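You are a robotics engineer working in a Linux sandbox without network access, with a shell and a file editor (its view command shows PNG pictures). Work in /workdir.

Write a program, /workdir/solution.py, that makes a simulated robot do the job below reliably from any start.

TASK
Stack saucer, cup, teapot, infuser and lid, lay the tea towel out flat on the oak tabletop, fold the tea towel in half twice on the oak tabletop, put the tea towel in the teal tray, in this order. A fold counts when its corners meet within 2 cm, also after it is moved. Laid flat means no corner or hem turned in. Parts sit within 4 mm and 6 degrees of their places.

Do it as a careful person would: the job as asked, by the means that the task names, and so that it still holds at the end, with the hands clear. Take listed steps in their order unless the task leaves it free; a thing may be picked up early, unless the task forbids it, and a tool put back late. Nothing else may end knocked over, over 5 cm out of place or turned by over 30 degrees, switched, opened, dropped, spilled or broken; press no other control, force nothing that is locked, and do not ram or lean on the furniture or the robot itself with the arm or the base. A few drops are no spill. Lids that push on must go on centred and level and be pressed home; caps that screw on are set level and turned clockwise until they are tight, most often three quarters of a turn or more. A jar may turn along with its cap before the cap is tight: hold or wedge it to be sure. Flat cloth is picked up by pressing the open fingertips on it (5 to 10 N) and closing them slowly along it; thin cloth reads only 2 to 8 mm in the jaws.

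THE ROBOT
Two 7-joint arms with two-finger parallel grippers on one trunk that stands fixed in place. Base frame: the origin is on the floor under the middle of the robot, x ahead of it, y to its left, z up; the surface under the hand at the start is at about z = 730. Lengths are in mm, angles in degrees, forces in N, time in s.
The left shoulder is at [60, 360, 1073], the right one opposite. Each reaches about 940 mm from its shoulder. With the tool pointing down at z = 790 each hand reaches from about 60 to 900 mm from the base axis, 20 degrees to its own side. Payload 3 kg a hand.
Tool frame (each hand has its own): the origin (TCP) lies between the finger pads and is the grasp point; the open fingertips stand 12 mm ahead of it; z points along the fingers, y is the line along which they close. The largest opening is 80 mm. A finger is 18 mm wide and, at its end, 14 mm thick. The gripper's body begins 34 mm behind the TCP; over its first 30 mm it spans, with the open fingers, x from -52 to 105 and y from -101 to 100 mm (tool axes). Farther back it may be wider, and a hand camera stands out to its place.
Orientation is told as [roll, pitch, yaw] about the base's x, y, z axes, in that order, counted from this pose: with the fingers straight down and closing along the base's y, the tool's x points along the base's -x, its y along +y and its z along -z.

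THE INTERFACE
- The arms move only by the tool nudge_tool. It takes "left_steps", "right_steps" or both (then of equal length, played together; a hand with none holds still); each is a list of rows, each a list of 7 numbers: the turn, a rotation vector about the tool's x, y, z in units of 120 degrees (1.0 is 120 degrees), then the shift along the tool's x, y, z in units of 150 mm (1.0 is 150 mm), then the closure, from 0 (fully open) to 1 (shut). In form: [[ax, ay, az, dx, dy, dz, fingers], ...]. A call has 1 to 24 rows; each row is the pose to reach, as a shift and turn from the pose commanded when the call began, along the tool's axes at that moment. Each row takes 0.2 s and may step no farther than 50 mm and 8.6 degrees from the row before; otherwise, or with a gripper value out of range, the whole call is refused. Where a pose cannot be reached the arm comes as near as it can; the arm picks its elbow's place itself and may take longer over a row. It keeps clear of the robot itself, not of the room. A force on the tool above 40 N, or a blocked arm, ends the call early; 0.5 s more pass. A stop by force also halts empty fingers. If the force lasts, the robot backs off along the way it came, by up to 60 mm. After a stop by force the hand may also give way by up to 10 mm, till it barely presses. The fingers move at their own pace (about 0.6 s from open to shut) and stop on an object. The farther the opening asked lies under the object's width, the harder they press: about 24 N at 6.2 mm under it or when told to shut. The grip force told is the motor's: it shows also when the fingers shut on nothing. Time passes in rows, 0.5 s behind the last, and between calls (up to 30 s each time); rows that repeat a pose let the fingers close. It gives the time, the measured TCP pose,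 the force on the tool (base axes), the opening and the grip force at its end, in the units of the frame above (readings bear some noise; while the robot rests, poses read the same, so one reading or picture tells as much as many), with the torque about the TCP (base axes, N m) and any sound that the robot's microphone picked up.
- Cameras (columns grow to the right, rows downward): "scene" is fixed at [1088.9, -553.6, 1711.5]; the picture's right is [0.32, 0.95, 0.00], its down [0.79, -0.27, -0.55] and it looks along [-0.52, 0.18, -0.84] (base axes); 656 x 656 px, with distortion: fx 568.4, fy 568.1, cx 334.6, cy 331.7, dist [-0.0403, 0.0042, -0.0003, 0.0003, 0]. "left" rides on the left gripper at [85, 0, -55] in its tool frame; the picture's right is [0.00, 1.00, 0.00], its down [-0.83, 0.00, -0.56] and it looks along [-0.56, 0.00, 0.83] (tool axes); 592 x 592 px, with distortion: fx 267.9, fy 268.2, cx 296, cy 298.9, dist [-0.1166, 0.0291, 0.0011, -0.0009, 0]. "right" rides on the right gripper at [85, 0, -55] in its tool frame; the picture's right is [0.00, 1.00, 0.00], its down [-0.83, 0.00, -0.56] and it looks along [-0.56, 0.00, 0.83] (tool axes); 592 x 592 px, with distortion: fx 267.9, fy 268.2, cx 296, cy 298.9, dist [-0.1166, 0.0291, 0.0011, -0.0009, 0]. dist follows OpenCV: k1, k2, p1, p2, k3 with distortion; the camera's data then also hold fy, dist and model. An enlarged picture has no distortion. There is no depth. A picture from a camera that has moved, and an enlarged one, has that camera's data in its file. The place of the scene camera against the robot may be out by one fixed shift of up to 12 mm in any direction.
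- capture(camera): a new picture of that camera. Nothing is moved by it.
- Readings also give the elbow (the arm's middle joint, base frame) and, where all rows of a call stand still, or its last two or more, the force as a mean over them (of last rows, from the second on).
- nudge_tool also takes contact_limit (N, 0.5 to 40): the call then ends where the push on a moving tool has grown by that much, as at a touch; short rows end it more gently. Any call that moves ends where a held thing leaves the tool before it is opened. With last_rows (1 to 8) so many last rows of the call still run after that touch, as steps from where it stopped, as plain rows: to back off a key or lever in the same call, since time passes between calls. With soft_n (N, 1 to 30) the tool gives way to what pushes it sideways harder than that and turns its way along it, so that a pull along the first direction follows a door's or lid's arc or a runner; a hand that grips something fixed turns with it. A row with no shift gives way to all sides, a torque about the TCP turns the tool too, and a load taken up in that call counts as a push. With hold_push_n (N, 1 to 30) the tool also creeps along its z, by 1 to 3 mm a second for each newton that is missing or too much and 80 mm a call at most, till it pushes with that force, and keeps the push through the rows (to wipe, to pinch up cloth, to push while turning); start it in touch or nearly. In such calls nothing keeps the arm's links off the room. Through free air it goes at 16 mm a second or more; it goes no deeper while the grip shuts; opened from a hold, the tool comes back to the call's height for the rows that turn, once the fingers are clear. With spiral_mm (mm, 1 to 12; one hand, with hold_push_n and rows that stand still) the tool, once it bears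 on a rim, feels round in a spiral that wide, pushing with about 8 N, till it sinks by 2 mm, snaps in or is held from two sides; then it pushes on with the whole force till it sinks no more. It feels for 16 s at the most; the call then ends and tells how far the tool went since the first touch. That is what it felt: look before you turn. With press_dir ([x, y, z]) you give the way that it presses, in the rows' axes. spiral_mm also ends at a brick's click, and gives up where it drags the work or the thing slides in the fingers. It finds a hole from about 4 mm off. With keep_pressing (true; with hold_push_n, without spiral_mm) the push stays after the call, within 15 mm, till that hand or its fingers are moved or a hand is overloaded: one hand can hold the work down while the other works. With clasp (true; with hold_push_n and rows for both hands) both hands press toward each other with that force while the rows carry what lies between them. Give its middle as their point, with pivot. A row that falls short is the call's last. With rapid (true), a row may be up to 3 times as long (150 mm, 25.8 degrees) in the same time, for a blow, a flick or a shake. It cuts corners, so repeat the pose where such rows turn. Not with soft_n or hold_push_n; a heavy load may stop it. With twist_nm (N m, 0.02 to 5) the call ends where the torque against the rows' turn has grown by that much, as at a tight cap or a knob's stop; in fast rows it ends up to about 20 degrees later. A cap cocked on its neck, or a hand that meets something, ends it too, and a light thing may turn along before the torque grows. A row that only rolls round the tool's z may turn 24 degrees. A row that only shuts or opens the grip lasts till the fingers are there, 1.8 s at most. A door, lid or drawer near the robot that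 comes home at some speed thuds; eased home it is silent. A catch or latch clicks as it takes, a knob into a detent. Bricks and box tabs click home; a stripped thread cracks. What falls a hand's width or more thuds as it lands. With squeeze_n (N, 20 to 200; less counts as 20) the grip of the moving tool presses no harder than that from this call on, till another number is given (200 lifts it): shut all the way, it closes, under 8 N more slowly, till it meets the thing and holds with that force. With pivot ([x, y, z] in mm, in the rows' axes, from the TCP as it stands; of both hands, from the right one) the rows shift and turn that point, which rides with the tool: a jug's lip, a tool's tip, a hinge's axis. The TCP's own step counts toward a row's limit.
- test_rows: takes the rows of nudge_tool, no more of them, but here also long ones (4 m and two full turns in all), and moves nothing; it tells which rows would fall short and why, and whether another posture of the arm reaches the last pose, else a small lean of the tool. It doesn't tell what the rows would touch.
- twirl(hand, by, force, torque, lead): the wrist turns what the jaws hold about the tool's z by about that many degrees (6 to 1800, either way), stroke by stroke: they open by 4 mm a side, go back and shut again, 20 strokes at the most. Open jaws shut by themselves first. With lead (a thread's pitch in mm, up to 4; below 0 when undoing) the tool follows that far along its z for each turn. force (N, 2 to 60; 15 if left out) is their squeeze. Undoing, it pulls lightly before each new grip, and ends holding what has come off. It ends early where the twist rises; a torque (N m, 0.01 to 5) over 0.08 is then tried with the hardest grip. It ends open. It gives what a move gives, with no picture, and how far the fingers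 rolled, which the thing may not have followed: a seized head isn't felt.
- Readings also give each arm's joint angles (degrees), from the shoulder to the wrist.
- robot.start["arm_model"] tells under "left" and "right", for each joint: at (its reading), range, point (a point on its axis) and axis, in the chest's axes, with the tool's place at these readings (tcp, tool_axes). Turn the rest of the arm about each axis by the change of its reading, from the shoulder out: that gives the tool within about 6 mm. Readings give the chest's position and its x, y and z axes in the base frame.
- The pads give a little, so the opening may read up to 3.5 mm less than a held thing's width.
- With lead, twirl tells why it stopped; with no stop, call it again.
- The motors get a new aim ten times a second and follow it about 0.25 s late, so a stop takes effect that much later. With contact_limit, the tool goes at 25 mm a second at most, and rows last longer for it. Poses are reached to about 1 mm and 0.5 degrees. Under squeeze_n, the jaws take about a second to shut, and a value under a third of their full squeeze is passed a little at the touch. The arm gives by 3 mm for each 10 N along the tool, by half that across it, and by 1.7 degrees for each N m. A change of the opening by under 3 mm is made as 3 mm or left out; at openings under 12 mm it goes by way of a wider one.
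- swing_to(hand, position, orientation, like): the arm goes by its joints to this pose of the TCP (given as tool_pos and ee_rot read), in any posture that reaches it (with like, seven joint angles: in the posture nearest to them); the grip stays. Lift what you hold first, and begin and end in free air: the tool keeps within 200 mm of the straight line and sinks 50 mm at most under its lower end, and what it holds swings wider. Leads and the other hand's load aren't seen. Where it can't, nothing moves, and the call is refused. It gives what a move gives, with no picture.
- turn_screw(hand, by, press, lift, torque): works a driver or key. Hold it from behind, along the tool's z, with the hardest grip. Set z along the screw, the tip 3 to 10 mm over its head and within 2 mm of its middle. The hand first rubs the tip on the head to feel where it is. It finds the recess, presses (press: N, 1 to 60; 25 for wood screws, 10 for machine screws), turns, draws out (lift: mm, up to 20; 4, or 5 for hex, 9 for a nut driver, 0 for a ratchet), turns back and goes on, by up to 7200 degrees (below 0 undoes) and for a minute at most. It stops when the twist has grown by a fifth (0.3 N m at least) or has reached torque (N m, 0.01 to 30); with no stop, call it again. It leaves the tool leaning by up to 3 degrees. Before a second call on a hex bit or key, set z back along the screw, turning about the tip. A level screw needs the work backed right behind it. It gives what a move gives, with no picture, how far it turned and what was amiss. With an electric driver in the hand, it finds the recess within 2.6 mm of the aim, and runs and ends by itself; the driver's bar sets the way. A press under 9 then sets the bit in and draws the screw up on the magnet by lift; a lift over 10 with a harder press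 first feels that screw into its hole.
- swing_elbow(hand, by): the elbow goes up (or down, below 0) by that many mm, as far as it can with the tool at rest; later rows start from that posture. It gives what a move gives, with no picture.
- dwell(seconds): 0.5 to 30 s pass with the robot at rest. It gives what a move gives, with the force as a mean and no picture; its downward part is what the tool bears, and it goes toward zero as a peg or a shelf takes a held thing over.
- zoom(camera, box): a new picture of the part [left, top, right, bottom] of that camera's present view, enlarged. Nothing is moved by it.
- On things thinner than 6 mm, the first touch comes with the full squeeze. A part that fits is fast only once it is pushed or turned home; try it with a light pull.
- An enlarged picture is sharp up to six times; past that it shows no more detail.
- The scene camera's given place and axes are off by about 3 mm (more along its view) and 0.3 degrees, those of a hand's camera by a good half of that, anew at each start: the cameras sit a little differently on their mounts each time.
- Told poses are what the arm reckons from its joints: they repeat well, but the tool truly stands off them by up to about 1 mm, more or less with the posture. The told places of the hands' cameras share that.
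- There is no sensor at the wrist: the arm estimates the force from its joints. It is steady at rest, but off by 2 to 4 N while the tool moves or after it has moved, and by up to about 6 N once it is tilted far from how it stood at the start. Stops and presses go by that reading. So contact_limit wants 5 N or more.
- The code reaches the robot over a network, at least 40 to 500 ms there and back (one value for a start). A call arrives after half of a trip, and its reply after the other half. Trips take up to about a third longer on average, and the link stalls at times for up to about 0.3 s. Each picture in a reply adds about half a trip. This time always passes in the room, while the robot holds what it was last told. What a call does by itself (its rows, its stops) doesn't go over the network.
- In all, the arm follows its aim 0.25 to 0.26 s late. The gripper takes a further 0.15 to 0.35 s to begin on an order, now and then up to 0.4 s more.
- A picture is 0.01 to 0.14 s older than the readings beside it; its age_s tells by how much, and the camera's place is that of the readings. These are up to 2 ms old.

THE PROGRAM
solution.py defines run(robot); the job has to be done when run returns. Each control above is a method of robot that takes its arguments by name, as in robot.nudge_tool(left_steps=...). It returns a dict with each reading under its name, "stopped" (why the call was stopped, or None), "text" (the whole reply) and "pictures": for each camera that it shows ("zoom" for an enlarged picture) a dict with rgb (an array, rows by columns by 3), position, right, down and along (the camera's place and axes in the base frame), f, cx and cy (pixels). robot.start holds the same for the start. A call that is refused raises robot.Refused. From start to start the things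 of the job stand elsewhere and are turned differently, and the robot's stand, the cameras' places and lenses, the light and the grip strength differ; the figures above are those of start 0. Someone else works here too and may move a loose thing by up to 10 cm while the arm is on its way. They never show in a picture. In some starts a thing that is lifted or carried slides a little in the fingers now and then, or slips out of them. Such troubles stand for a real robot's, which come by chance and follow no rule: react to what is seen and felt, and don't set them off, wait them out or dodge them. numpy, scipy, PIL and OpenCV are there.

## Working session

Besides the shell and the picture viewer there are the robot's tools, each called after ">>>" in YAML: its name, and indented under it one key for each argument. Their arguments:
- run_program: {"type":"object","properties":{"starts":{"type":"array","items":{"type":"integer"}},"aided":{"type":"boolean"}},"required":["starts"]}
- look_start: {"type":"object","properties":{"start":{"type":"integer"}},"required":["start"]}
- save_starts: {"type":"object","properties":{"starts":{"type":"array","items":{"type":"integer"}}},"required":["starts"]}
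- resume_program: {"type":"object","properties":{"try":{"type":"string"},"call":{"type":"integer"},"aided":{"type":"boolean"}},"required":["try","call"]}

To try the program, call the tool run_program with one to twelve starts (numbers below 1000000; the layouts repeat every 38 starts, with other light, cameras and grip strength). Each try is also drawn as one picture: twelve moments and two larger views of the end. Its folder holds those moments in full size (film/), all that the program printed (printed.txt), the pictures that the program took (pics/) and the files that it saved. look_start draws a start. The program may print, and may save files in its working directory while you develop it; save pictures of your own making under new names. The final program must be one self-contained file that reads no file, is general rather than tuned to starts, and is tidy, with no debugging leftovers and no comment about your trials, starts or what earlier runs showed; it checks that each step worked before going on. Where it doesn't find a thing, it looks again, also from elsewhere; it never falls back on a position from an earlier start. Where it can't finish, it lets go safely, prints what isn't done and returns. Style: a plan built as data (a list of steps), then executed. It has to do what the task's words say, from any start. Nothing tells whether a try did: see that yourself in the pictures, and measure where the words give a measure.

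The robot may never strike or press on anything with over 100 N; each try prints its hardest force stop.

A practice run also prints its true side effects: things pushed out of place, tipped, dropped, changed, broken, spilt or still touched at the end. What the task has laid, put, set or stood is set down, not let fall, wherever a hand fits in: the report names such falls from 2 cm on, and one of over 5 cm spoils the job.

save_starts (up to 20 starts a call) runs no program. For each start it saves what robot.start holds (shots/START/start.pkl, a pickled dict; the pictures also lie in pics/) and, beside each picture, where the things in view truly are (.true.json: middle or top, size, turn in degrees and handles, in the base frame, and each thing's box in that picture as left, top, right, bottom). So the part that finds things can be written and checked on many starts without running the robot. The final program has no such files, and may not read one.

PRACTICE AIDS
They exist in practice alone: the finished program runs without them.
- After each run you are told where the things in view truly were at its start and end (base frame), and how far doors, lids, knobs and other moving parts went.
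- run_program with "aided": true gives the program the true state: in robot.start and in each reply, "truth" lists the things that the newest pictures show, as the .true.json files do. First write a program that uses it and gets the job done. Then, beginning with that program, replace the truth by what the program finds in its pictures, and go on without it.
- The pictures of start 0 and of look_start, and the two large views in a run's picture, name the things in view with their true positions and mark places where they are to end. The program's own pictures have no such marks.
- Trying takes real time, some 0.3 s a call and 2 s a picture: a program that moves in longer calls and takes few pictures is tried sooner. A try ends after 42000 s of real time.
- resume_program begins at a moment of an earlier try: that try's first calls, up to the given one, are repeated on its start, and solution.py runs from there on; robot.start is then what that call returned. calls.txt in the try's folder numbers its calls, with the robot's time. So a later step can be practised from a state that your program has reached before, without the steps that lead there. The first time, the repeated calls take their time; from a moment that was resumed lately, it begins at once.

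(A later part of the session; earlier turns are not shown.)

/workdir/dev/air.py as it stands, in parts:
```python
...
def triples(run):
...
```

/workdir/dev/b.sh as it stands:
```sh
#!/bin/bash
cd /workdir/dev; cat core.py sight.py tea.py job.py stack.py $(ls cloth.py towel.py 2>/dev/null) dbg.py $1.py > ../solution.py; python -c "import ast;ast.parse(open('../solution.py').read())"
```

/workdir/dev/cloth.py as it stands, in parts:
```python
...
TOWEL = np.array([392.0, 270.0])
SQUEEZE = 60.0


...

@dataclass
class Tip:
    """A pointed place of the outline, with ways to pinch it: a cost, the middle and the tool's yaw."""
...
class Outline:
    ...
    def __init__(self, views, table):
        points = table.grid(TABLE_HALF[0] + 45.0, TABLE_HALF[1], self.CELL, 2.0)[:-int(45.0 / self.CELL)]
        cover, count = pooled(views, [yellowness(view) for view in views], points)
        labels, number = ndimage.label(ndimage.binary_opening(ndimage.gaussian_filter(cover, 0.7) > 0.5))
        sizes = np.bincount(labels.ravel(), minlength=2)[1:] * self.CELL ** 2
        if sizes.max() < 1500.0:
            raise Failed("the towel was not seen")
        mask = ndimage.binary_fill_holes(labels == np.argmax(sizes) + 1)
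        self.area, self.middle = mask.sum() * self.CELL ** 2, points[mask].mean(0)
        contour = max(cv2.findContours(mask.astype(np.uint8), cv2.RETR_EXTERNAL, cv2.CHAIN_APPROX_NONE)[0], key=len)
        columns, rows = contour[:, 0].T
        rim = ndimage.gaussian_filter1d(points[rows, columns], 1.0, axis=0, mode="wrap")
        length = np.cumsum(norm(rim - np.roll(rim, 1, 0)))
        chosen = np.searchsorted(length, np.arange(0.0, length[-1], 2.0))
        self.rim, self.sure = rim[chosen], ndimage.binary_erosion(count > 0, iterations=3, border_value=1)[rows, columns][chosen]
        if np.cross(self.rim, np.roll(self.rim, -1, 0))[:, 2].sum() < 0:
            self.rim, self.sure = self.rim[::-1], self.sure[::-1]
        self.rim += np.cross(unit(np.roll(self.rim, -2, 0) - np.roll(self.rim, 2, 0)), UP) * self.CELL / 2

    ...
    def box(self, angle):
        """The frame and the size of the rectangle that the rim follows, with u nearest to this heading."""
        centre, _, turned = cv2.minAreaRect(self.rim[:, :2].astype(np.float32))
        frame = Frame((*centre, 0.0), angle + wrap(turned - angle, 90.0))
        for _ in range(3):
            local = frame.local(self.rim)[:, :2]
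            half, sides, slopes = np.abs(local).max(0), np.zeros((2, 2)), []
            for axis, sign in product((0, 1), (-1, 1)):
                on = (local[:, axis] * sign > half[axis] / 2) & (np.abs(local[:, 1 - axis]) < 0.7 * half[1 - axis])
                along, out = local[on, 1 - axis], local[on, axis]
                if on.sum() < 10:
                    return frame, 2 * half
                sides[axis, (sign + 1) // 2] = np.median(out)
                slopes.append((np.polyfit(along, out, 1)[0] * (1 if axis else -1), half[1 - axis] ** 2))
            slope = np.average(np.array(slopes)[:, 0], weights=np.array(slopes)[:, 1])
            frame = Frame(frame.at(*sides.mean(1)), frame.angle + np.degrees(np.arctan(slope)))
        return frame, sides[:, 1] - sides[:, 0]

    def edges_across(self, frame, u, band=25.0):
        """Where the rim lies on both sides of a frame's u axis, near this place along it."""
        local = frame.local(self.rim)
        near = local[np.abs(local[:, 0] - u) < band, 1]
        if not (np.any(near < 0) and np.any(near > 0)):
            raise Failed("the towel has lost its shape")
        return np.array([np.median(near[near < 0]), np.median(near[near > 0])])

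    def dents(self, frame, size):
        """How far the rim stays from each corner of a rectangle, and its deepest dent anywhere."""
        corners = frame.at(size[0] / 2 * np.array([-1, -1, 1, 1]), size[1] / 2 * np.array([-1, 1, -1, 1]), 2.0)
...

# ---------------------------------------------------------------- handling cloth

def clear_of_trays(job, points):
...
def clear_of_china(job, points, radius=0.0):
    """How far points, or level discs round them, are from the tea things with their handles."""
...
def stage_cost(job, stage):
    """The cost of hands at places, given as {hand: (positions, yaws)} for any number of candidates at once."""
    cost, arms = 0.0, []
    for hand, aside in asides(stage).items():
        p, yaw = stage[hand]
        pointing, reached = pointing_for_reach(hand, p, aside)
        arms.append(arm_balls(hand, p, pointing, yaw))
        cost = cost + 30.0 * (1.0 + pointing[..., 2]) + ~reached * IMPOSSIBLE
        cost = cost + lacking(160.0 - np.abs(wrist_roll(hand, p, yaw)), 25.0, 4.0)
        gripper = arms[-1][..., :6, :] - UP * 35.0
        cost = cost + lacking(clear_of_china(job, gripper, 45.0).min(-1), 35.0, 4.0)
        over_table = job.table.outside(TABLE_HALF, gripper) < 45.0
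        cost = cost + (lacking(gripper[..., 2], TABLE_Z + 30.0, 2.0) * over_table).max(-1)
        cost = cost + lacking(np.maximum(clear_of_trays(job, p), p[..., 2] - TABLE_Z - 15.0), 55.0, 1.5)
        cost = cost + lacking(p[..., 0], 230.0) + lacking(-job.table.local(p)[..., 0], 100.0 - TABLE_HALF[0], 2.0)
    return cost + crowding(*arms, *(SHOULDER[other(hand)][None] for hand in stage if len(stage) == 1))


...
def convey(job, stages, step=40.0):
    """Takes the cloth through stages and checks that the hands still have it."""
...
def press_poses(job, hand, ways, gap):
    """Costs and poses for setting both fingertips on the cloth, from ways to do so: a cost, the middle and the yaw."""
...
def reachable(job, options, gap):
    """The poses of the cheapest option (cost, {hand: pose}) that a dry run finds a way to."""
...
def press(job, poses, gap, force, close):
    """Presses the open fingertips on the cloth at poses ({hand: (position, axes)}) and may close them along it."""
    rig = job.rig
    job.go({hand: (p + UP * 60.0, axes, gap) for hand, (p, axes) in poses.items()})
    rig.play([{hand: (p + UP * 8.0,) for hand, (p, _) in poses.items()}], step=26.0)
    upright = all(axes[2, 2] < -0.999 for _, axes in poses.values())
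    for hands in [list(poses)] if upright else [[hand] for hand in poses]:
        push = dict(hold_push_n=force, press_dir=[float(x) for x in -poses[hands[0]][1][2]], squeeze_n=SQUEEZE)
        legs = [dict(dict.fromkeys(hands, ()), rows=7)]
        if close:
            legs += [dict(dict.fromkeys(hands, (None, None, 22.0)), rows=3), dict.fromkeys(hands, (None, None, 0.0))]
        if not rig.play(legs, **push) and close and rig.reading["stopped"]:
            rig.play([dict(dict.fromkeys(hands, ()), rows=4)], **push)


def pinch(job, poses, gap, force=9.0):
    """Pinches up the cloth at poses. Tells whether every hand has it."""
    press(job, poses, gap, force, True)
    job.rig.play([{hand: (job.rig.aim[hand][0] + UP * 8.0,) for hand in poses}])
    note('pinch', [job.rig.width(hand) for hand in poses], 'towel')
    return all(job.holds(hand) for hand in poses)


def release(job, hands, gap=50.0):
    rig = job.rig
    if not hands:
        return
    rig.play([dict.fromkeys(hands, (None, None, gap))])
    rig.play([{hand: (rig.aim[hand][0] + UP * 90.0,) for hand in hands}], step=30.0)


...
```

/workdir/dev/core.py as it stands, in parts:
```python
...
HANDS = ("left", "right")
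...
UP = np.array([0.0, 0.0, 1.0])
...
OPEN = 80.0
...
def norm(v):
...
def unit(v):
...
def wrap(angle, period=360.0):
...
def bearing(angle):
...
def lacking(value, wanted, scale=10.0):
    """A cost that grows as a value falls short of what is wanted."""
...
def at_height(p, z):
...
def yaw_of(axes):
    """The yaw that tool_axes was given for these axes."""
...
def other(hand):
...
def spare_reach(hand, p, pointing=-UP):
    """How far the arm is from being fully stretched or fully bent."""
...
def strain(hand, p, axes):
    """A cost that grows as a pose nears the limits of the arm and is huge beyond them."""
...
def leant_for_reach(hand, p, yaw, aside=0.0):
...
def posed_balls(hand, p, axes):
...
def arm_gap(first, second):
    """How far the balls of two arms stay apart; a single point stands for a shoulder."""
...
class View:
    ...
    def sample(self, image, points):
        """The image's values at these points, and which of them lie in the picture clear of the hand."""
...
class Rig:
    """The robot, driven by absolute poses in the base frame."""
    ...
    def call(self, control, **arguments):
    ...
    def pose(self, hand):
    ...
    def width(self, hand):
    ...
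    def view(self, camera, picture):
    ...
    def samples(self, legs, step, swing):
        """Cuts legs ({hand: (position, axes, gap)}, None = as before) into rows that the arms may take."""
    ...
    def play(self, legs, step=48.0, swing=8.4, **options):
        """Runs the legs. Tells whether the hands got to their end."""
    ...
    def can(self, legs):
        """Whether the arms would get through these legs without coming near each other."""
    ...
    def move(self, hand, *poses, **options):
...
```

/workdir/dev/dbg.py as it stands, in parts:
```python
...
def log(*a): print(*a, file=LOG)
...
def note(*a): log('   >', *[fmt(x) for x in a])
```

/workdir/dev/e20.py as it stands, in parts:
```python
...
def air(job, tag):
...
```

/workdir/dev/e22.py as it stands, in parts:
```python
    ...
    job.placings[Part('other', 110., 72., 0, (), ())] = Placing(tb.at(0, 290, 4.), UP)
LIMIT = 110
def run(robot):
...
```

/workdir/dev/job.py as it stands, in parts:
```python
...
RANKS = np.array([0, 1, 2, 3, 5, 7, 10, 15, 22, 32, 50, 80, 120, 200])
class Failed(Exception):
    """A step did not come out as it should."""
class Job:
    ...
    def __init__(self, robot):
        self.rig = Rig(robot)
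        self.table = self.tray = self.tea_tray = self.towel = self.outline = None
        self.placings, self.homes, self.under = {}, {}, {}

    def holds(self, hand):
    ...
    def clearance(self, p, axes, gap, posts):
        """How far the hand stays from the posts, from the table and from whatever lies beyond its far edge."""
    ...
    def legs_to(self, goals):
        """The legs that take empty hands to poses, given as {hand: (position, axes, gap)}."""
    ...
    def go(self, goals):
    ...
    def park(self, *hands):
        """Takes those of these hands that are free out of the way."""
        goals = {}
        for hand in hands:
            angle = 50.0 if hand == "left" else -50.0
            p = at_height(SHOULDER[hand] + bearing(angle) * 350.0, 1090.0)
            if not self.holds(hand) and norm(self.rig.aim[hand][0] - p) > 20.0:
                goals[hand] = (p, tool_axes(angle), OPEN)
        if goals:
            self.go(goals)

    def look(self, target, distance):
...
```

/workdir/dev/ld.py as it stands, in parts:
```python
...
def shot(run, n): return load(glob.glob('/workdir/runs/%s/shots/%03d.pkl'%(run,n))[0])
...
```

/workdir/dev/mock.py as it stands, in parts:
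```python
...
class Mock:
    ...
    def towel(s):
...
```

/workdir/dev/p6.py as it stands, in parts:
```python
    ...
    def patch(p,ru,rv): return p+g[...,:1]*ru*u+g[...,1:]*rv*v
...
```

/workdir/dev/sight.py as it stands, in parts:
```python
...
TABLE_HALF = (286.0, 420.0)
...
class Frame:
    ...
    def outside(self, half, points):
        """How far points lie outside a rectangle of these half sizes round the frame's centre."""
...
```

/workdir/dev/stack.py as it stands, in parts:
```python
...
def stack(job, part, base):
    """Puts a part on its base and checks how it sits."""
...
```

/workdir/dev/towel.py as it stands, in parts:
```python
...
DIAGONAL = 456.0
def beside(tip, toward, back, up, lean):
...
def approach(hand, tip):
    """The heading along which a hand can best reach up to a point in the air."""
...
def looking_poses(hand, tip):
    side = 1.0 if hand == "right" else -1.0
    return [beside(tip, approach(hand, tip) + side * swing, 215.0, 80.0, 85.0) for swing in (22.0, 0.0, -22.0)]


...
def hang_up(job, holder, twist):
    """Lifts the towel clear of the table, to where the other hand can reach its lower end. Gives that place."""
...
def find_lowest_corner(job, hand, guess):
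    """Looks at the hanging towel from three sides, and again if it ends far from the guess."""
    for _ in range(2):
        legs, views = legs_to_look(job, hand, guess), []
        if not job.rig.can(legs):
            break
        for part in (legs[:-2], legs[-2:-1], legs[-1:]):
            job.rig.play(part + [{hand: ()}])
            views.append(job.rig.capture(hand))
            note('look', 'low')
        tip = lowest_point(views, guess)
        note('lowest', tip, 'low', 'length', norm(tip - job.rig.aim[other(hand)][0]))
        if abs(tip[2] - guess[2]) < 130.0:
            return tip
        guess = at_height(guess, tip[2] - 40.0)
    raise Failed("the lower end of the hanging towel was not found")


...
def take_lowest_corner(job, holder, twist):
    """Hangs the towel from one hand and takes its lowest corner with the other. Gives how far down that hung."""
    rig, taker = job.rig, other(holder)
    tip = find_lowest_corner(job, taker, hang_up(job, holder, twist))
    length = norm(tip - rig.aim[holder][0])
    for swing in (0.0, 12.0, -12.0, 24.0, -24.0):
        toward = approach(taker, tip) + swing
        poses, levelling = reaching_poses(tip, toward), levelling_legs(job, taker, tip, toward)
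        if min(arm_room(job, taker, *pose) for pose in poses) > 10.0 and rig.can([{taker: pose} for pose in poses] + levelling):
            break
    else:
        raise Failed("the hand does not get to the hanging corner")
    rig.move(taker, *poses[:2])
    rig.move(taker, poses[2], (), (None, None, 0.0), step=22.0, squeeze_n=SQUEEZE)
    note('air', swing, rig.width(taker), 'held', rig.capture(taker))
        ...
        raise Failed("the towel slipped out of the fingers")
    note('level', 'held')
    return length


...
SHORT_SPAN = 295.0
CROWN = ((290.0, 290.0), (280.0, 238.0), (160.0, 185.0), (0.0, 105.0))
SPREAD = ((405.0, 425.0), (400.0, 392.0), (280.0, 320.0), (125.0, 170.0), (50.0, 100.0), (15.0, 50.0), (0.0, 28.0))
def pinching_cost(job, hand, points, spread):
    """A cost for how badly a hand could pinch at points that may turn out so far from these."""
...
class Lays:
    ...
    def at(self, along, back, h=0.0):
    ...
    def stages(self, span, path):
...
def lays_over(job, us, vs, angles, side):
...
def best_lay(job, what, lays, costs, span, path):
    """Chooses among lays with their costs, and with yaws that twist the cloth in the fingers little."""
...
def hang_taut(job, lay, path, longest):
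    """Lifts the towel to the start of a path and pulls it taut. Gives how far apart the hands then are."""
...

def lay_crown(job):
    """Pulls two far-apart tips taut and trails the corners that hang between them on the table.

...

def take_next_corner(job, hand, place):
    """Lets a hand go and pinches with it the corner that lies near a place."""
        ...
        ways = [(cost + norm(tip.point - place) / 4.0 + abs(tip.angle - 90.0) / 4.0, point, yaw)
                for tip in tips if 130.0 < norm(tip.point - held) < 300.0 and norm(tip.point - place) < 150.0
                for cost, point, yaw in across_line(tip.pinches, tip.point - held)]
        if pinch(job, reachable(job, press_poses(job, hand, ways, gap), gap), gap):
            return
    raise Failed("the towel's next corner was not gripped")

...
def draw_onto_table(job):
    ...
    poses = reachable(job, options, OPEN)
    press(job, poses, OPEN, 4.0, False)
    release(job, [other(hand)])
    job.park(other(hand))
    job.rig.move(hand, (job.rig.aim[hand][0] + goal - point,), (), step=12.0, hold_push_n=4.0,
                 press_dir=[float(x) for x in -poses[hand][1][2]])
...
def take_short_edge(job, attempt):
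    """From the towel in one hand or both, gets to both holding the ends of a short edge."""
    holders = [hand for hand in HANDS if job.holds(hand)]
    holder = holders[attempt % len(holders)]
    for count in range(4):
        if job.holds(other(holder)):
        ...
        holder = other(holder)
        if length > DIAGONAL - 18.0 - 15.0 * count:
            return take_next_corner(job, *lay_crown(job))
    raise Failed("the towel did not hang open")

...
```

View /workdir/view/a.png

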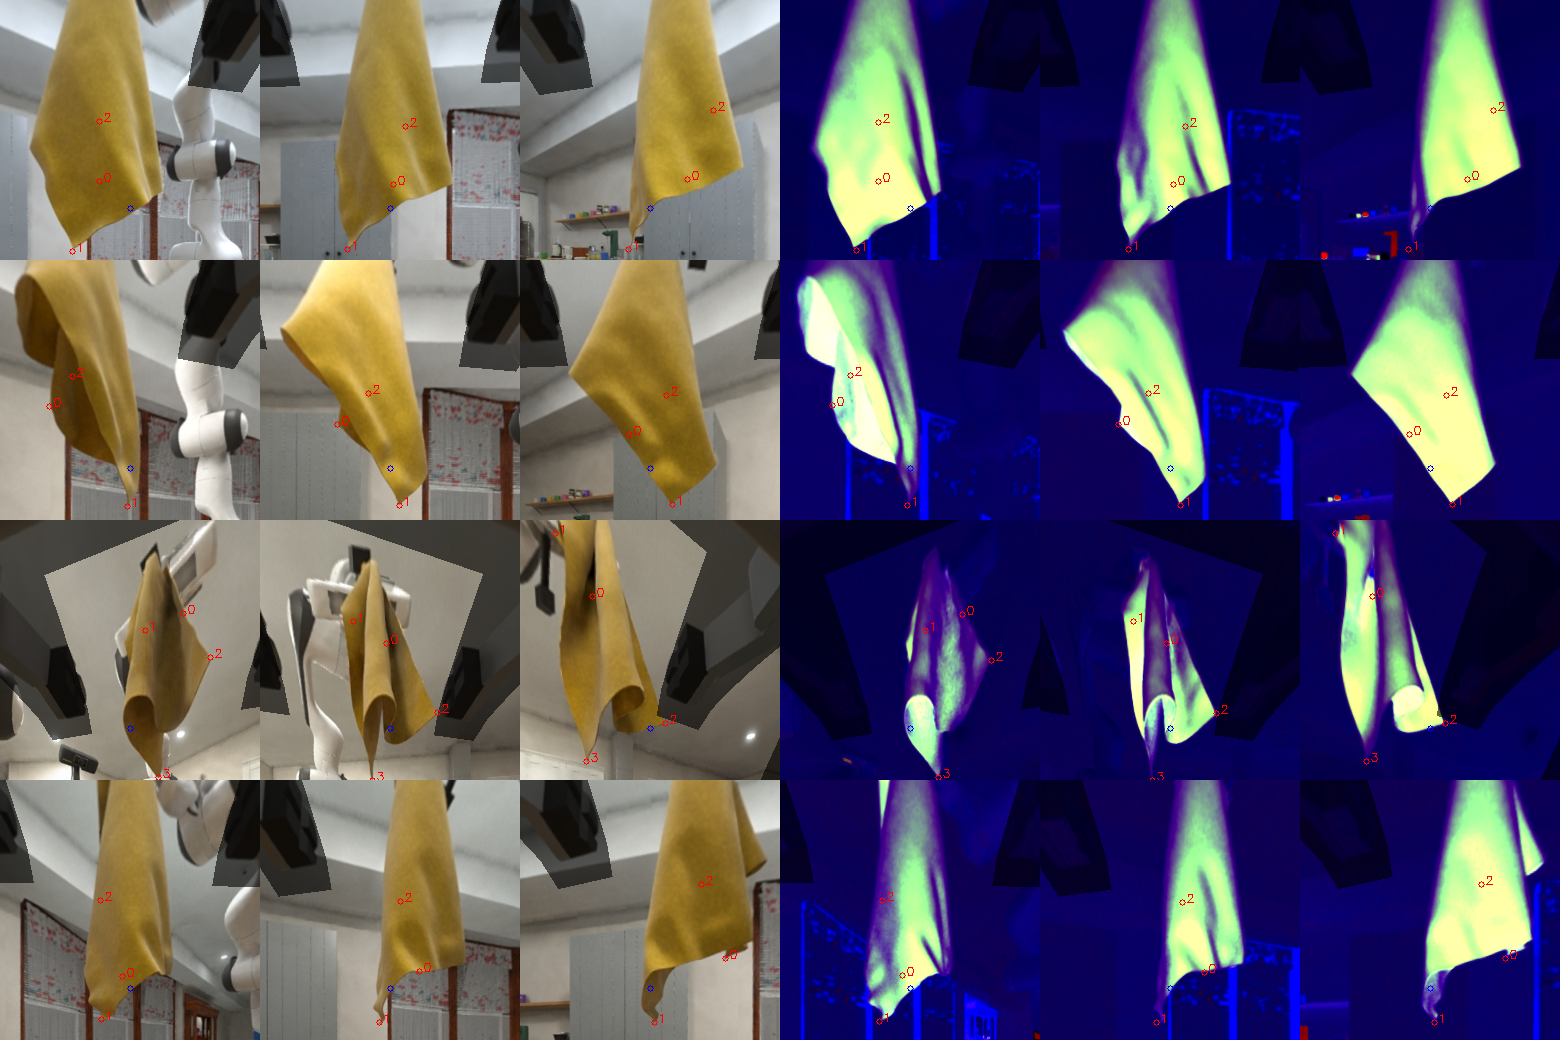

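```bash
cd /workdir; cat > /tmp/t1.py <<'E'
exec(open('/workdir/dev/air.py').read().split("if __name__")[0])
def lower_tips(view, guess, K, TH, show=None):
    ahead = unit(at_height(guess - view.origin, 0.0))
    points = guess + np.arange(-200.0, 200.0)[None, :, None] * np.cross(ahead, UP) + np.arange(-130.0, 330.0)[:, None, None] * UP
    tones, seen = view.sample(view.tones, points)
    red, yellow = tones[...,0], tones[...,1]
    core = seen & (yellow - red > 0.45) & (red > -0.1)
    labels = ndimage.label(core)[0]
    sizes = np.bincount(labels.ravel(), minlength=2)[1:]
    core = np.isin(labels, np.flatnonzero(sizes > 300) + 1)
    tint = yellow - K * np.abs(red)
    away = ndimage.distance_transform_edt(~core)
    base = np.median(tint[seen & (away > 25) & (away < 90)])
    labels = ndimage.label(seen & (tint > base + TH) & (away < 55), np.ones((3, 3)))[0]
    mask = (labels == np.argmax(np.bincount(labels[core])[1:]) + 1).astype(np.uint8)
    if show is not None: show.append(np.stack([mask*150+core*100]*3,-1).astype(np.uint8)[::-1][150:410,70:330])
    rim = max(cv2.findContours(mask, cv2.RETR_EXTERNAL, cv2.CHAIN_APPROX_NONE)[0], key=len)[:, 0]
    a, b = (unit(np.roll(rim, way * 14, 0) - rim) for way in (1, -1))
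    angle = np.degrees(np.arccos(np.clip(np.sum(a * b, -1), -1, 1)))
    height = rim[:, 1] + angle / 8.0
    chosen = np.flatnonzero((height == ndimage.minimum_filter1d(height, 41, mode="wrap")) & (rim[:, 1] < rim[:, 1].min() + 70))
    return [(unit(points[rim[i, 1], rim[i, 0]] - view.origin), angle[i]) for i in chosen[np.argsort(height[chosen])][:4]]
def lowest_point(views, guess, *a):
    options = []
    for tips in product(*(lower_tips(view, guess, *a) for view in views)):
        across = [np.eye(3) - np.outer(ray, ray) for ray, _ in tips]
        point = np.linalg.solve(sum(across), sum(x @ view.origin for x, view in zip(across, views)))
        miss = max(norm(x @ (point - view.origin)) for x, view in zip(across, views))
        angle = max(angle for _, angle in tips)
        options.append((point[2] + 8.0 * miss + angle / 4, point, miss, angle))
    return min(options, key=lambda o: o[0])[1:]
ims=[]
for s in (3,0,9,12,1,26):
    run='040_start%d'%s
    for k,(ns,tip) in enumerate(triples(run)):
        V=[shot(run,n) for n in ns]; C=np.array(V[2][1]['truth']['tea towel']['own_corners']); i=np.argmin(C[:,2])
        g=at_height(V[1][0].origin+unit(at_height(V[1][0].axes[2],0))*277,V[1][0].origin[2]); out=[]
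        for a in ((1,.06),(1,.1),(1,.14),(.7,.1),(.7,.15),(.5,.15),(.5,.2)):
            p,miss,ang=lowest_point([v for v,d in V],g,*a); out.append('%3d/%4.1f/%3d'%(norm(C-p).min(),miss,ang))
        print('%2d'%s,k,' | '.join(out))
E
python /tmp/t1.py
```

```text
 3 0   4/ 0.7/115 |   4/ 0.7/111 |   3/ 1.1/102 |   2/ 0.3/106 |   5/ 0.6/107 |   4/ 0.7/110 |   2/ 0.3/102
 3 1  10/ 5.2/ 91 |  10/ 5.3/ 83 |  12/ 5.7/ 83 |  11/ 4.8/ 83 |   9/ 5.3/ 82 |  11/ 5.3/ 80 |  10/ 5.9/ 82
 0 0   5/ 0.8/ 99 |   6/ 1.9/100 |   6/ 0.8/ 99 |   4/ 0.8/ 98 |   5/ 1.6/100 |   6/ 1.9/100 |   4/ 1.1/ 98
 0 1   4/ 1.2/ 93 |   4/ 0.7/ 90 |   3/ 0.6/ 89 |   4/ 0.7/ 91 |   3/ 0.7/ 88 |   3/ 0.6/ 88 |   3/ 0.6/ 89
 9 0   1/ 1.5/ 75 |   3/ 2.1/ 74 |   6/ 3.1/ 76 |   3/ 1.4/ 74 |   5/ 2.1/ 74 |   4/ 1.6/ 74 |   6/ 2.8/ 76
 9 1   3/ 2.5/103 |   3/ 2.8/103 |   3/ 3.0/101 |   2/ 2.9/104 |   4/ 2.5/103 |   3/ 2.8/103 |   4/ 2.5/103
 9 2   5/ 1.2/100 |   3/ 1.7/ 98 |   3/ 1.7/100 |   3/ 1.1/100 |   2/ 1.4/100 |   2/ 1.4/ 98 |   3/ 1.2/100
 9 3   4/ 0.8/100 |   3/ 0.8/101 |   4/ 1.1/100 |   4/ 1.6/ 99 |   4/ 1.3/100 |   3/ 2.0/100 |   4/ 2.1/ 99
12 0  25/ 2.5/146 |  28/ 2.0/148 |  29/ 1.9/151 |  28/ 2.1/146 |  25/ 2.1/148 |  25/ 2.2/148 |  28/ 1.7/151
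12 1   3/ 2.2/ 67 |   5/ 2.0/ 72 |   4/ 2.1/ 69 |   2/ 2.1/ 74 |   4/ 1.7/ 74 |   3/ 2.7/ 72 |   4/ 2.0/ 73
12 2   1/ 1.3/ 99 |   0/ 1.3/ 97 |   1/ 1.7/ 94 |   2/ 1.2/ 98 |   1/ 1.8/ 94 |   1/ 1.3/ 94 |   1/ 1.9/ 95
 1 0   6/ 3.7/119 |   6/ 3.0/118 |   3/ 1.3/118 |   5/ 1.5/118 |   4/ 2.6/121 |   5/ 2.3/121 |   6/ 1.8/121
 1 1   4/ 0.9/ 90 |   5/ 1.0/ 92 |   5/ 1.9/ 90 |   3/ 0.9/ 89 |   4/ 1.3/ 90 |   4/ 1.0/ 90 |   4/ 1.3/ 89
 1 2   5/ 1.1/ 94 |   6/ 0.5/ 95 |   7/ 0.8/ 92 |   4/ 0.8/ 92 |   6/ 0.8/ 92 |   6/ 0.5/ 92 |   6/ 0.9/ 92
26 0   7/11.3/ 62 |   7/10.7/ 61 |   8/10.0/ 60 |   7/10.9/ 64 |   8/10.3/ 58 |   7/10.6/ 58 |   9/ 9.3/ 58
26 1   2/ 0.5/110 |   3/ 0.5/109 |   1/ 0.3/105 |   0/ 0.8/109 |   1/ 0.3/105 |   1/ 0.3/105 |   2/ 0.8/108
26 2   0/ 0.9/117 |   3/ 0.5/116 |   0/ 0.9/118 |   3/ 0.9/116 |   2/ 0.8/118 |   0/ 0.9/118 |   4/ 0.7/109
26 3   1/ 1.7/ 93 |   5/ 6.2/ 91 |   8/13.4/ 86 |   2/ 2.2/ 88 |   7/13.0/ 86 |   7/12.0/ 86 |   8/13.6/ 86
```

```bash
cd /workdir; sed -n 8,11p runs/040_start0/calls.txt | cut -c1-150; cat > dev/e23.py <<'E'
def run(robot):
    rig = Rig(robot); h = 'right'
    def say(t): log('   >', t, rig.width(h), rig.reading[h + '_finger_force'], rig.reading['time_s'])
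    def row(c, **k): rig.call('nudge_tool', right_steps=[[0, 0, 0, 0, 0, 0, x] for x in c], **k)
    say('start'); row([1], squeeze_n=25); say('sq25'); row([1], squeeze_n=200); say('sq200'); row([0.99, 1]); say('.99'); row([0.94, 1]); say('.94')
    p0, axes = rig.pose(h); rig.aim[h] = (p0, axes)
    for k, (d, mode) in enumerate((((-45, -30, 0), 0), ((-80, -70, 0), 1), ((-20, -40, 0), 0), ((-150, -110, 0), 1), ((-60, -20, 0), 2), ((-110, -100, 0), 2))):
        rig.move(h, (None, None, 44.), (at_height(rig.aim[h][0], 800),))
        p = at_height(p0 + d, 747.); rig.move(h, (at_height(p, 800), axes, 44.), (p + UP * 6,), step=30.)
        push = dict(hold_push_n=9., squeeze_n=200.)
        if mode == 0:
            rig.play([{h: (), 'rows': 6}, {h: (None, None, 24.), 'rows': 2}, {h: (None, None, 9.)}], **push); say('pre')
            rig.move(h, (rig.aim[h][0] + UP * 3.,), (None, None, 0.)); 
        elif mode == 1:
            rig.play([{h: (), 'rows': 6}, {h: (None, None, 24.), 'rows': 2}, {h: (None, None, 0.)}], **push)
        else:
            rig.play([{h: (), 'rows': 6}, {h: (None, None, 24.), 'rows': 2}, {h: (None, None, 14.)}], **push); say('pre')
            rig.move(h, (rig.aim[h][0] + UP * 3.,), (None, None, 0.)); 
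        say('shut %d' % mode); rig.move(h, (rig.aim[h][0] + UP * 25.,)); say('up')
E
dev/b.sh e23
```

```text
8 20.8 s nudge_tool
9 21.7 s nudge_tool
10 22.1 s test_rows
11 27.2 s nudge_tool
```

>>> resume_program:
  try: "040_start0"
  call: 9
  aided: true

```text
start 0: the program ran to its end; ended at 109 s after 32 calls; force stops 0; side effects: ts towel is still touched; picture: runs/041_start0/film.png
truly, at the start (base frame, mm): blue-rimmed saucer middle [385.0, -170.0, 741.0], turned -90.0 degrees; wide teacup middle [520.0, -170.0, 759.0], turned 90.0 degrees; little teapot middle [608.0, -93.0, 770.0], turned -90.0 degrees; tea infuser middle [455.0, -47.0, 758.0], turned -90.0 degrees; teapot lid middle [368.0, -47.0, 748.0], turned -90.0 degrees; tea towel middle [549.0, -422.0, 750.0], its own corners [[488.0, -400.0, 737.0], [448.0, -464.0, 731.0], [528.0, -448.0, 758.0], [670.0, -305.0, 731.0]], 26% lying open; oak tabletop top [561.0, -400.0, 730.0], turned -90.0 degrees; basket top [493.0, -701.0, 734.0], turned -92.0 degrees; wooden tea tray middle [490.0, -122.0, 737.0], turned -90.0 degrees; pepper mill middle [950.0, 110.0, 960.0], turned 0.0 degrees; coffee mill middle [990.0, -130.0, 982.0], turned 0.0 degrees; coffee mill drawer middle [990.0, -157.0, 944.0], slid to -0.0 (shut 0.0, open 70.0); teal tray middle [493.0, -701.0, 747.0], turned -92.0 degrees; coffee mill crank middle [1048.0, -130.0, 1088.0], turned to -0.0 degrees (shut 0.0, open 360.0)
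truly, at the end (base frame, mm): blue-rimmed saucer middle [385.0, -170.0, 741.0], turned -90.0 degrees; wide teacup middle [520.0, -170.0, 759.0], turned 90.0 degrees; little teapot middle [608.0, -93.0, 770.0], turned -90.0 degrees; tea infuser middle [455.0, -47.0, 758.0], turned -90.0 degrees; teapot lid middle [368.0, -47.0, 748.0], turned -90.0 degrees; tea towel middle [549.0, -412.0, 744.0], its own corners [[479.0, -386.0, 738.0], [449.0, -459.0, 731.0], [515.0, -425.0, 749.0], [697.0, -309.0, 731.0]], 30% lying open; oak tabletop top [561.0, -400.0, 730.0], turned -90.0 degrees; basket top [493.0, -701.0, 734.0], turned -92.0 degrees; teal tray middle [493.0, -701.0, 747.0], turned -92.0 degrees; lock cover middle [780.0, -578.0, 623.0], turned -90.0 degrees; wooden tea tray middle [490.0, -122.0, 737.0], turned -90.0 degrees; cover board middle [740.0, -638.0, 607.0], turned -90.0 degrees
truly, parts that move: coffee mill drawer slides from 0 (shut) to 70 (open) mm: -0 at the start, -0 to -0 on the way, -0 at the end; coffee mill crank turns from 0 (shut) to 360 (open) degrees: -0 at the start, -0 to -0 on the way, -0 at the end
```

```bash
cd /workdir; grep -a "   > " runs/041_start0/log.txt | tr -d '>' | tr -s ' ' | tr '\n' ';'; grep -a -c STOP runs/041_start0/log.txt
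```

```text
 start 2.7 8.5 21.7; sq25 2.7 8.8 22.7; sq200 2.7 8.4 23.6; .99 2.7 9.0 34.4; .94 2.5 24.4 36.0; pre 8.2 3.5 42.6; shut 0 3.1 24.0 44.6; up 2.7 23.9 45.5; shut 1 6.3 16.4 53.0; up 3.1 8.7 54.0; pre 7.8 2.3 60.6; shut 0 2.7 4.4 66.6; up 2.7 4.3 67.7; shut 1 6.3 4.6 79.5; up 3.6 23.6 81.1; pre 14.7 1.2 87.8; shut 2 3.6 4.8 93.7; up 3.1 4.7 94.7; pre 16.0 5.8 101.5; shut 2 6.1 4.1 107.4; up 3.1 24.6 108.9;0
```

```bash
cd /workdir; python - <<'E'
s=open('dev/cloth.py').read()
a=s.index('def lowest_point'); b=s.index('# ---------------------------------------------------------------- handling cloth')
s=s[:a]+'''def lower_tips(view, guess):
    """Rays to the lowest places of the hanging towel's outline in a picture, with the outline's angle at each.

    Cloth seen edge-on is pale, so the outline takes in whatever is faintly yellow and joins the plainly yellow part.
    """
    across = np.cross(unit(at_height(guess - view.origin, 0.0)), UP)
    points = guess + np.arange(-200.0, 200.0)[:, None] * across + np.arange(-150.0, 310.0)[:, None, None] * UP
    tones, seen = view.sample(view.tones, points)
    red, yellow, _ = np.moveaxis(tones, -1, 0)
    labels = ndimage.label(seen & (yellow - red > 0.45) & (red > -0.1))[0]
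    plain = np.isin(labels, np.flatnonzero(np.bincount(labels.ravel())[1:] > 300) + 1)
    if not plain.any():
        raise Failed("the hanging towel was not seen")
    tint, away = yellow - 0.7 * np.abs(red), ndimage.distance_transform_edt(~plain)
    faint = seen & (away < 55.0) & (tint > np.median(tint[(away > 25.0) & (away < 90.0)]) + 0.1)
    labels = ndimage.label(faint | plain, np.ones((3, 3)))[0]
    rim = outer_contour(labels == np.argmax(np.bincount(labels[plain])))
    before, after = (unit(np.roll(rim, way * 14, 0) - rim) for way in (1, -1))
    angle = np.degrees(np.arccos(np.clip(np.sum(before * after, -1), -1.0, 1.0)))
    height = rim[:, 1] + angle / 8.0
    lowest = np.flatnonzero((height == ndimage.minimum_filter1d(height, 41, mode="wrap")) & (height < height.min() + 70.0))
    return [(unit(points[rim[i, 1], rim[i, 0]] - view.origin), angle[i]) for i in sorted(lowest, key=height.take)[:4]]


def lowest_point(views, guess):
    """The lowest place of the hanging towel on which the views agree, and whether it is plainly a corner."""
    options = []
    for tips in product(*(lower_tips(view, guess) for view in views)):
        off_ray = [np.eye(3) - np.outer(ray, ray) for ray, _ in tips]
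        point = np.linalg.solve(sum(off_ray), sum(x @ view.origin for x, view in zip(off_ray, views)))
        miss = max(norm(x @ (point - view.origin)) for x, view in zip(off_ray, views))
        angle = max(angle for _, angle in tips)
        options.append((point[2] + 8.0 * miss + angle / 4.0, point, miss < 12.0 and angle < 130.0))
    return min(options, key=lambda option: option[0])[1:]


'''+s[b:]
s=s.replace('''@dataclass
class Tip:''','''def outer_contour(mask):
    """The columns and rows round a mask's largest patch."""
    return max(cv2.findContours(mask.astype(np.uint8), cv2.RETR_EXTERNAL, cv2.CHAIN_APPROX_NONE)[0], key=len)[:, 0]


@dataclass
class Tip:''')
s=s.replace('''        contour = max(cv2.findContours(mask.astype(np.uint8), cv2.RETR_EXTERNAL, cv2.CHAIN_APPROX_NONE)[0], key=len)
        columns, rows = contour[:, 0].T
''','''        columns, rows = outer_contour(mask).T
''')
s=s.replace("SQUEEZE = 60.0\n","").replace(", squeeze_n=SQUEEZE","")
s=s.replace('''        cost = cost + lacking(clear_of_china(job, gripper, 45.0).min(-1), 35.0, 4.0)
''','''        room = clear_of_china(job, gripper, 45.0).min(-1)
        cost = cost + lacking(room, 35.0, 4.0) + lacking(room, 20.0, 1.0)
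''')
s=s.replace("rig.play([{hand: (p + UP * 8.0,) for hand, (p, _) in poses.items()}], step=26.0)","rig.play([{hand: (p + UP * h,) for hand, (p, _) in poses.items()} for h in (12.0, 4.0)], step=26.0)")
s=s.replace("legs = [dict(dict.fromkeys(hands, ()), rows=7)]","legs = [dict(dict.fromkeys(hands, ()), rows=6)]")
s=s.replace('''    if not hands:
        return
    rig.play([dict.fromkeys(hands, (None, None, gap))])''','''    if not hands:
        return
    job.cornered -= set(hands)
    rig.play([dict.fromkeys(hands, (None, None, gap))])''')
s=s.replace('''    press(job, poses, gap, force, True)
''','''    job.cornered -= set(poses)
    press(job, poses, gap, force, True)
''')
open('dev/cloth.py','w').write(s)

s=open('dev/towel.py').read().replace(", squeeze_n=SQUEEZE","")
s=s.replace('''        tip = lowest_point(views, guess)
        note('lowest', tip, 'low', 'length', norm(tip - job.rig.aim[other(hand)][0]))
        if abs(tip[2] - guess[2]) < 130.0:
            return tip
        guess = at_height(guess, tip[2] - 40.0)''','''        tip, is_corner = lowest_point(views, guess)
        note('lowest', tip, 'low', is_corner, 'length', norm(tip - job.rig.aim[other(hand)][0]))
        if abs(tip[2] - guess[2]) < 110.0:
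            return tip, is_corner
        guess = at_height(guess, np.clip(tip[2] - 30.0, guess[2], guess[2] + 170.0))''')
s=s.replace("    tip = find_lowest_corner(job, taker, hang_up(job, holder, twist))\n","    tip, is_corner = find_lowest_corner(job, taker, hang_up(job, holder, twist))\n")
s=s.replace("beside(tip, approach(hand, tip) + side * swing, 215.0, 80.0, 85.0)","beside(tip, approach(hand, tip) + side * swing, 215.0, 110.0, 85.0)")
s=s.replace("    note('level', 'held')\n","    note('level', 'held')\n    job.cornered = job.cornered | {taker} if is_corner else job.cornered - {taker}\n")
s=s.replace("CROWN = ((290.0, 290.0), (280.0, 238.0), (160.0, 185.0), (0.0, 105.0))","CROWN = ((240.0, 290.0), (232.0, 238.0), (130.0, 182.0), (0.0, 105.0))")
a=s.index('def lay_crown'); b=s.index('def take_next_corner')
s=s[:a]+'''def next_corner(lays, keeper, back=165.0):
    """Where the corner a short edge from the keeper's lies, once the towel hung by its diagonal has been trailed."""
    return lays.at(105.0 if keeper == "right" else -105.0, back)


def keeper_cost(job, lays, keeper):
    """The cost of lays if this hand is to keep its corner and the other one is to take the next."""
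    hand, corner, touchdown = other(keeper), next_corner(lays, keeper), next_corner(lays, keeper, CROWN[1][0])
    cost = pinching_cost(job, hand, corner, 45.0) + 60.0 * (keeper not in job.cornered)
    cost += lacking(np.minimum(-job.table.outside(TABLE_HALF, touchdown), clear_of_trays(job, touchdown)), 65.0, 5.0)
    return cost + stage_cost(job, {hand: (corner + UP * 14.0, lays.angle), keeper: lays.stages(440.0, CROWN)[-1][keeper]}) / 2


def crown_lays(job):
    """The ways to trail the towel's two free corners on the table, with their costs."""
    lays = lays_over(job, np.arange(-100.0, 141.0, 20.0), np.arange(-160.0, 61.0, 20.0), np.arange(-135.0, -44.0, 15.0), -1.0)
    costs = np.minimum(*(keeper_cost(job, lays, keeper) for keeper in HANDS))
    costs += np.abs(wrap(lays.angle - job.table.angle + 90.0)) / 10.0
    for (back, h), along in product(CROWN, np.linspace(-230.0, 230.0, 9)):
        hem = lays.at(along, back, h - min(h, 222.0, 380.0 - 1.45 * abs(along)))
        costs += lacking(clear_of_china(job, hem), 35.0, 6.0)
    return lays, costs + sum(lacking(spare_reach(hand, p), -110.0, 12.0) for hand, (p, _) in lays.stages(440.0, CROWN)[-1].items())


def lay_crown(job, lays, costs):
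    """Pulls the diagonal taut and trails the corners that hang below it on the table.

    Gives the hand that is to let go, and where the corner next to the other hand should lie.
    """
    lay = best_lay(job, "hang the towel by its diagonal", lays, costs, 450.0, CROWN)
    span = hang_taut(job, lay, CROWN, 475.0) - 8.0
    note('crown', 'held')
    convey(job, lay.stages(span, CROWN), step=30.0)
    keeper = min(HANDS, key=lambda keeper: keeper_cost(job, lay, keeper))
    return other(keeper), next_corner(lay, keeper)


'''+s[b:]
s=s.replace("for tip in tips if 130.0 < norm(tip.point - held) < 300.0 and norm(tip.point - place) < 150.0\n","for tip in tips if 150.0 < norm(tip.point - held) < 290.0 and norm(tip.point - place) < 110.0 and tip.angle < 125.0\n")
s=s.replace('''        if pinch(job, reachable(job, press_poses(job, hand, ways, gap), gap), gap):
            return
''','''        if not ways:
            raise Failed("the towel's next corner did not show")
        if pinch(job, reachable(job, press_poses(job, hand, ways, gap), gap), gap):
            return
''')
s=s.replace('''    press(job, poses, OPEN, 4.0, False)
    release(job, [other(hand)])
    job.park(other(hand))
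    job.rig.move(hand, (job.rig.aim[hand][0] + goal - point,), (), step=12.0, hold_push_n=4.0,''','''    press(job, poses, OPEN, 7.0, False)
    release(job, [other(hand)])
    job.rig.move(hand, (job.rig.aim[hand][0] + goal - point,), (), step=12.0, hold_push_n=7.0,''')
s=s.replace('''        if length > DIAGONAL - 18.0 - 15.0 * count:
            return take_next_corner(job, *lay_crown(job))
''','''        if length > 410.0 - 10.0 * count:
            lays, costs = crown_lays(job)
            note('crown cost', costs.min(), sorted(job.cornered))
            if costs.min() < 50.0 + 30.0 * count:
                return take_next_corner(job, *lay_crown(job, lays, costs))
''')
s=s.replace('''    holders = [hand for hand in HANDS if job.holds(hand)]
    holder = holders[attempt % len(holders)]
''','''    holder = max((hand for hand in HANDS if job.holds(hand)), key=lambda hand: hand in job.cornered)
''')
open('dev/towel.py','w').write(s)

s=open('dev/job.py').read()
s=s.replace("        self.placings, self.homes, self.under = {}, {}, {}\n","        self.placings, self.homes, self.under, self.cornered = {}, {}, {}, set()\n")
s=s.replace('''        if goals:
            self.go(goals)
''','''        for _ in range(3):
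            if not goals or self.rig.can(self.legs_to(goals)):
                break
            for hand in goals:
                self.back_away(hand)
        if goals:
            self.go(goals)

    def back_away(self, hand):
        """Moves a hand a little, the way that takes its arm farthest from the other one."""
        rig, posts, options = self.rig, self.posts(), []
        (p, axes), arm = rig.aim[hand], posed_balls(other(hand), *self.rig.aim[other(hand)])
        room = min(self.clearance(p, axes, rig.gap[hand], posts) - 1.0, 20.0)
        for angle, up in product(np.arange(0.0, 360.0, 30.0), (0.0, 60.0, 140.0)):
            q = p + bearing(angle) * 130.0 + UP * up
            pose = (q, leant_for_reach(hand, q, yaw_of(axes)))
            if all(self.clearance(*row[hand], posts) > room for row in rig.samples([{hand: pose}], 30.0, 15.0)):
                options.append((strain(hand, *pose) - arm_gap(posed_balls(hand, *pose), arm), pose))
        options.sort(key=lambda option: option[0])
        for rank in RANKS[RANKS < len(options)]:
            if rig.can([{hand: options[rank][1]}]):
                rig.move(hand, options[rank][1])
                return
''')
open('dev/job.py','w').write(s)
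E
sed -i 's/^LIMIT = 110/LIMIT = 190/' dev/e22.py; dev/b.sh e22; cd /tmp; for n in 3 0 4 32 1 26 7 2 10 9 12; do python /workdir/dev/mock.py $n -v | grep -a "crown cost\|choose hang\|choose spread\|FAILED\|Trace\|state\|tips" | sed 's/   > //; s/choose hang the towel by its/C/; s/choose spread the towel/S/; s/\.0\b//g; s/, /,/g; s/^tips \(\[[^]]*\]\).*/B\1/; s/crown cost/cc/' | tr '\n' ' ' | cut -c1-420; echo; done
```

```text
cc 11.41 (left right) C  11.41 17.00 ((l [120,205,105] -90) (r [120,-245,105] 90)) B[-45,-125,0] S 25.67 15.40 ((l [-330,69,28] -80) (r [-330,-165,28] 44)) S 14.64 17.47 ((l [-330,99,28] 44) (r [-330,-135,28] 84)) 3 state draw_onto_table sim s 188 calls 97 cpu 7 

cc 9.93 (left right) C  10.03 27.47 ((l [20,145,105] -89) (r [20,-305,105] 90)) B[-145,25,0] S 31.73 8.76  S 36.07 11.82 ((l [-342,114,28] 16) (r [-342,-120,28] 81)) S 51.00 23.86 ((l [-342,69,28] -164) (r [-342,-165,28] 85)) 0 state draw_onto_table sim s 191 calls 95 cpu 6 

cc 12.82 (left right) C  15.01 26.54 ((l [1,137,105] -75) (r [118,-297,105] 105)) B[-126.6,-21.3,0] S 31.52 11.81 ((l [-342,131,28] 16) (r [-342,-103,28] 81)) S 40.86 12.97 ((l [-367,116,28] 165) (r [-367,-118,28] 85)) 4 state draw_onto_table sim s 192 calls 94 cpu 6 

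cc 7.99 (left right) C  9.09 46.14 ((l [60,125,105] -89) (r [60,-325,105] 90)) B[-105,5,0] S 53.77 4.86  S 54.12 11.16 ((l [-305,54,28] -73) (r [-305,-180,28] 81)) S 66.15 18.42 ((l [-317,54,28] 120) (r [-317,-180,28] -69)) 32 state draw_onto_table sim s 190 calls 96 cpu 7 

cc 11.32 (left right) C  11.42 46.90 ((l [41,57,105] -74) (r [158,-377,105] 105)) B[-86.6,-101.3,0] S 19.56 23.70 ((l [-330,60,28] -73) (r [-330,-174,28] 81)) S 11.26 23.91 ((l [-330,75,28] 44) (r [-330,-159,28] 84)) 1 state draw_onto_table sim s 185 calls 94 cpu 6 

cc 10.60 (left right) C  10.60 40.57 ((l [140,185,105] -89) (r [140,-265,105] 90)) B[-25,-145,0] S 57.77 2.04  S 61.36 15.18 ((l [-292,57,28] -71) (r [-292,-177,28] 13)) S 70.20 3.99  S 71.25 5.75  S 71.39 2.92  S 73.44 4.77  S 78.10 3.45  S 99.88 -4.08  S 101.26 -4.79  S 104.77 -4.79  S 116.94 2.92  S 133.99 2.56  S 148.01 0.71  S 182.71 14.36 ((l [-280,27,28] -164) (r [-280,-207,28] -4)) 26 state draw_onto_table si

cc 11.87 (left right) C  11.95 25.76 ((l [120,185,105] -90) (r [120,-265,105] 90)) B[-45,-145,0] S 26.30 23.97 ((l [-330,50,28] -70) (r [-330,-184,28] 43)) S 9.39 24.26 ((l [-330,95,28] 44) (r [-330,-139,28] 88)) 7 state draw_onto_table sim s 186 calls 95 cpu 6 

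cc 8.87 (left right) C  9.73 41.67 ((l [19,125,105] -89) (r [20,-325,105] 90)) B[-145,5,0] S 28.64 13.48 ((l [-367,99,28] -13) (r [-367,-135,28] 81)) S 34.70 24.32 ((l [-379,84,28] 120) (r [-379,-150,28] 90)) 2 state draw_onto_table sim s 193 calls 97 cpu 6 

cc 8.87 (left right) C  10.39 26.06 ((l [19,145,105] -90) (r [20,-305,105] 90)) B[-145,25,0] S 29.72 13.51 ((l [-367,95,28] -13) (r [-367,-139,28] 81)) S 34.67 24.38 ((l [-355,65,28] 119) (r [-354,-169,28] 89)) 10 state draw_onto_table sim s 187 calls 95 cpu 6 

cc 8.87 (left right) C  10.59 52.94 ((l [38,77,105] -104) (r [-78,-357,105] 75)) B[-152.2,4.1,0] S 28.68 13.31 ((l [-367,95,28] -12) (r [-367,-139,28] 81)) S 34.06 13.33 ((l [-330,50,28] 120) (r [-329,-184,28] 90)) 9 state draw_onto_table sim s 196 calls 98 cpu 7 

cc 8.87 (left right) C  11.51 49.96 ((l [38,57,105] -104) (r [-78,-377,105] 75)) B[-152.2,-15.9,0] S 30.56 13.59 ((l [-367,97,28] -13) (r [-367,-137,28] 80)) S 35.83 24.42 ((l [-379,82,28] 119) (r [-379,-152,28] 89)) 12 state draw_onto_table sim s 194 calls 97 cpu 7 
```

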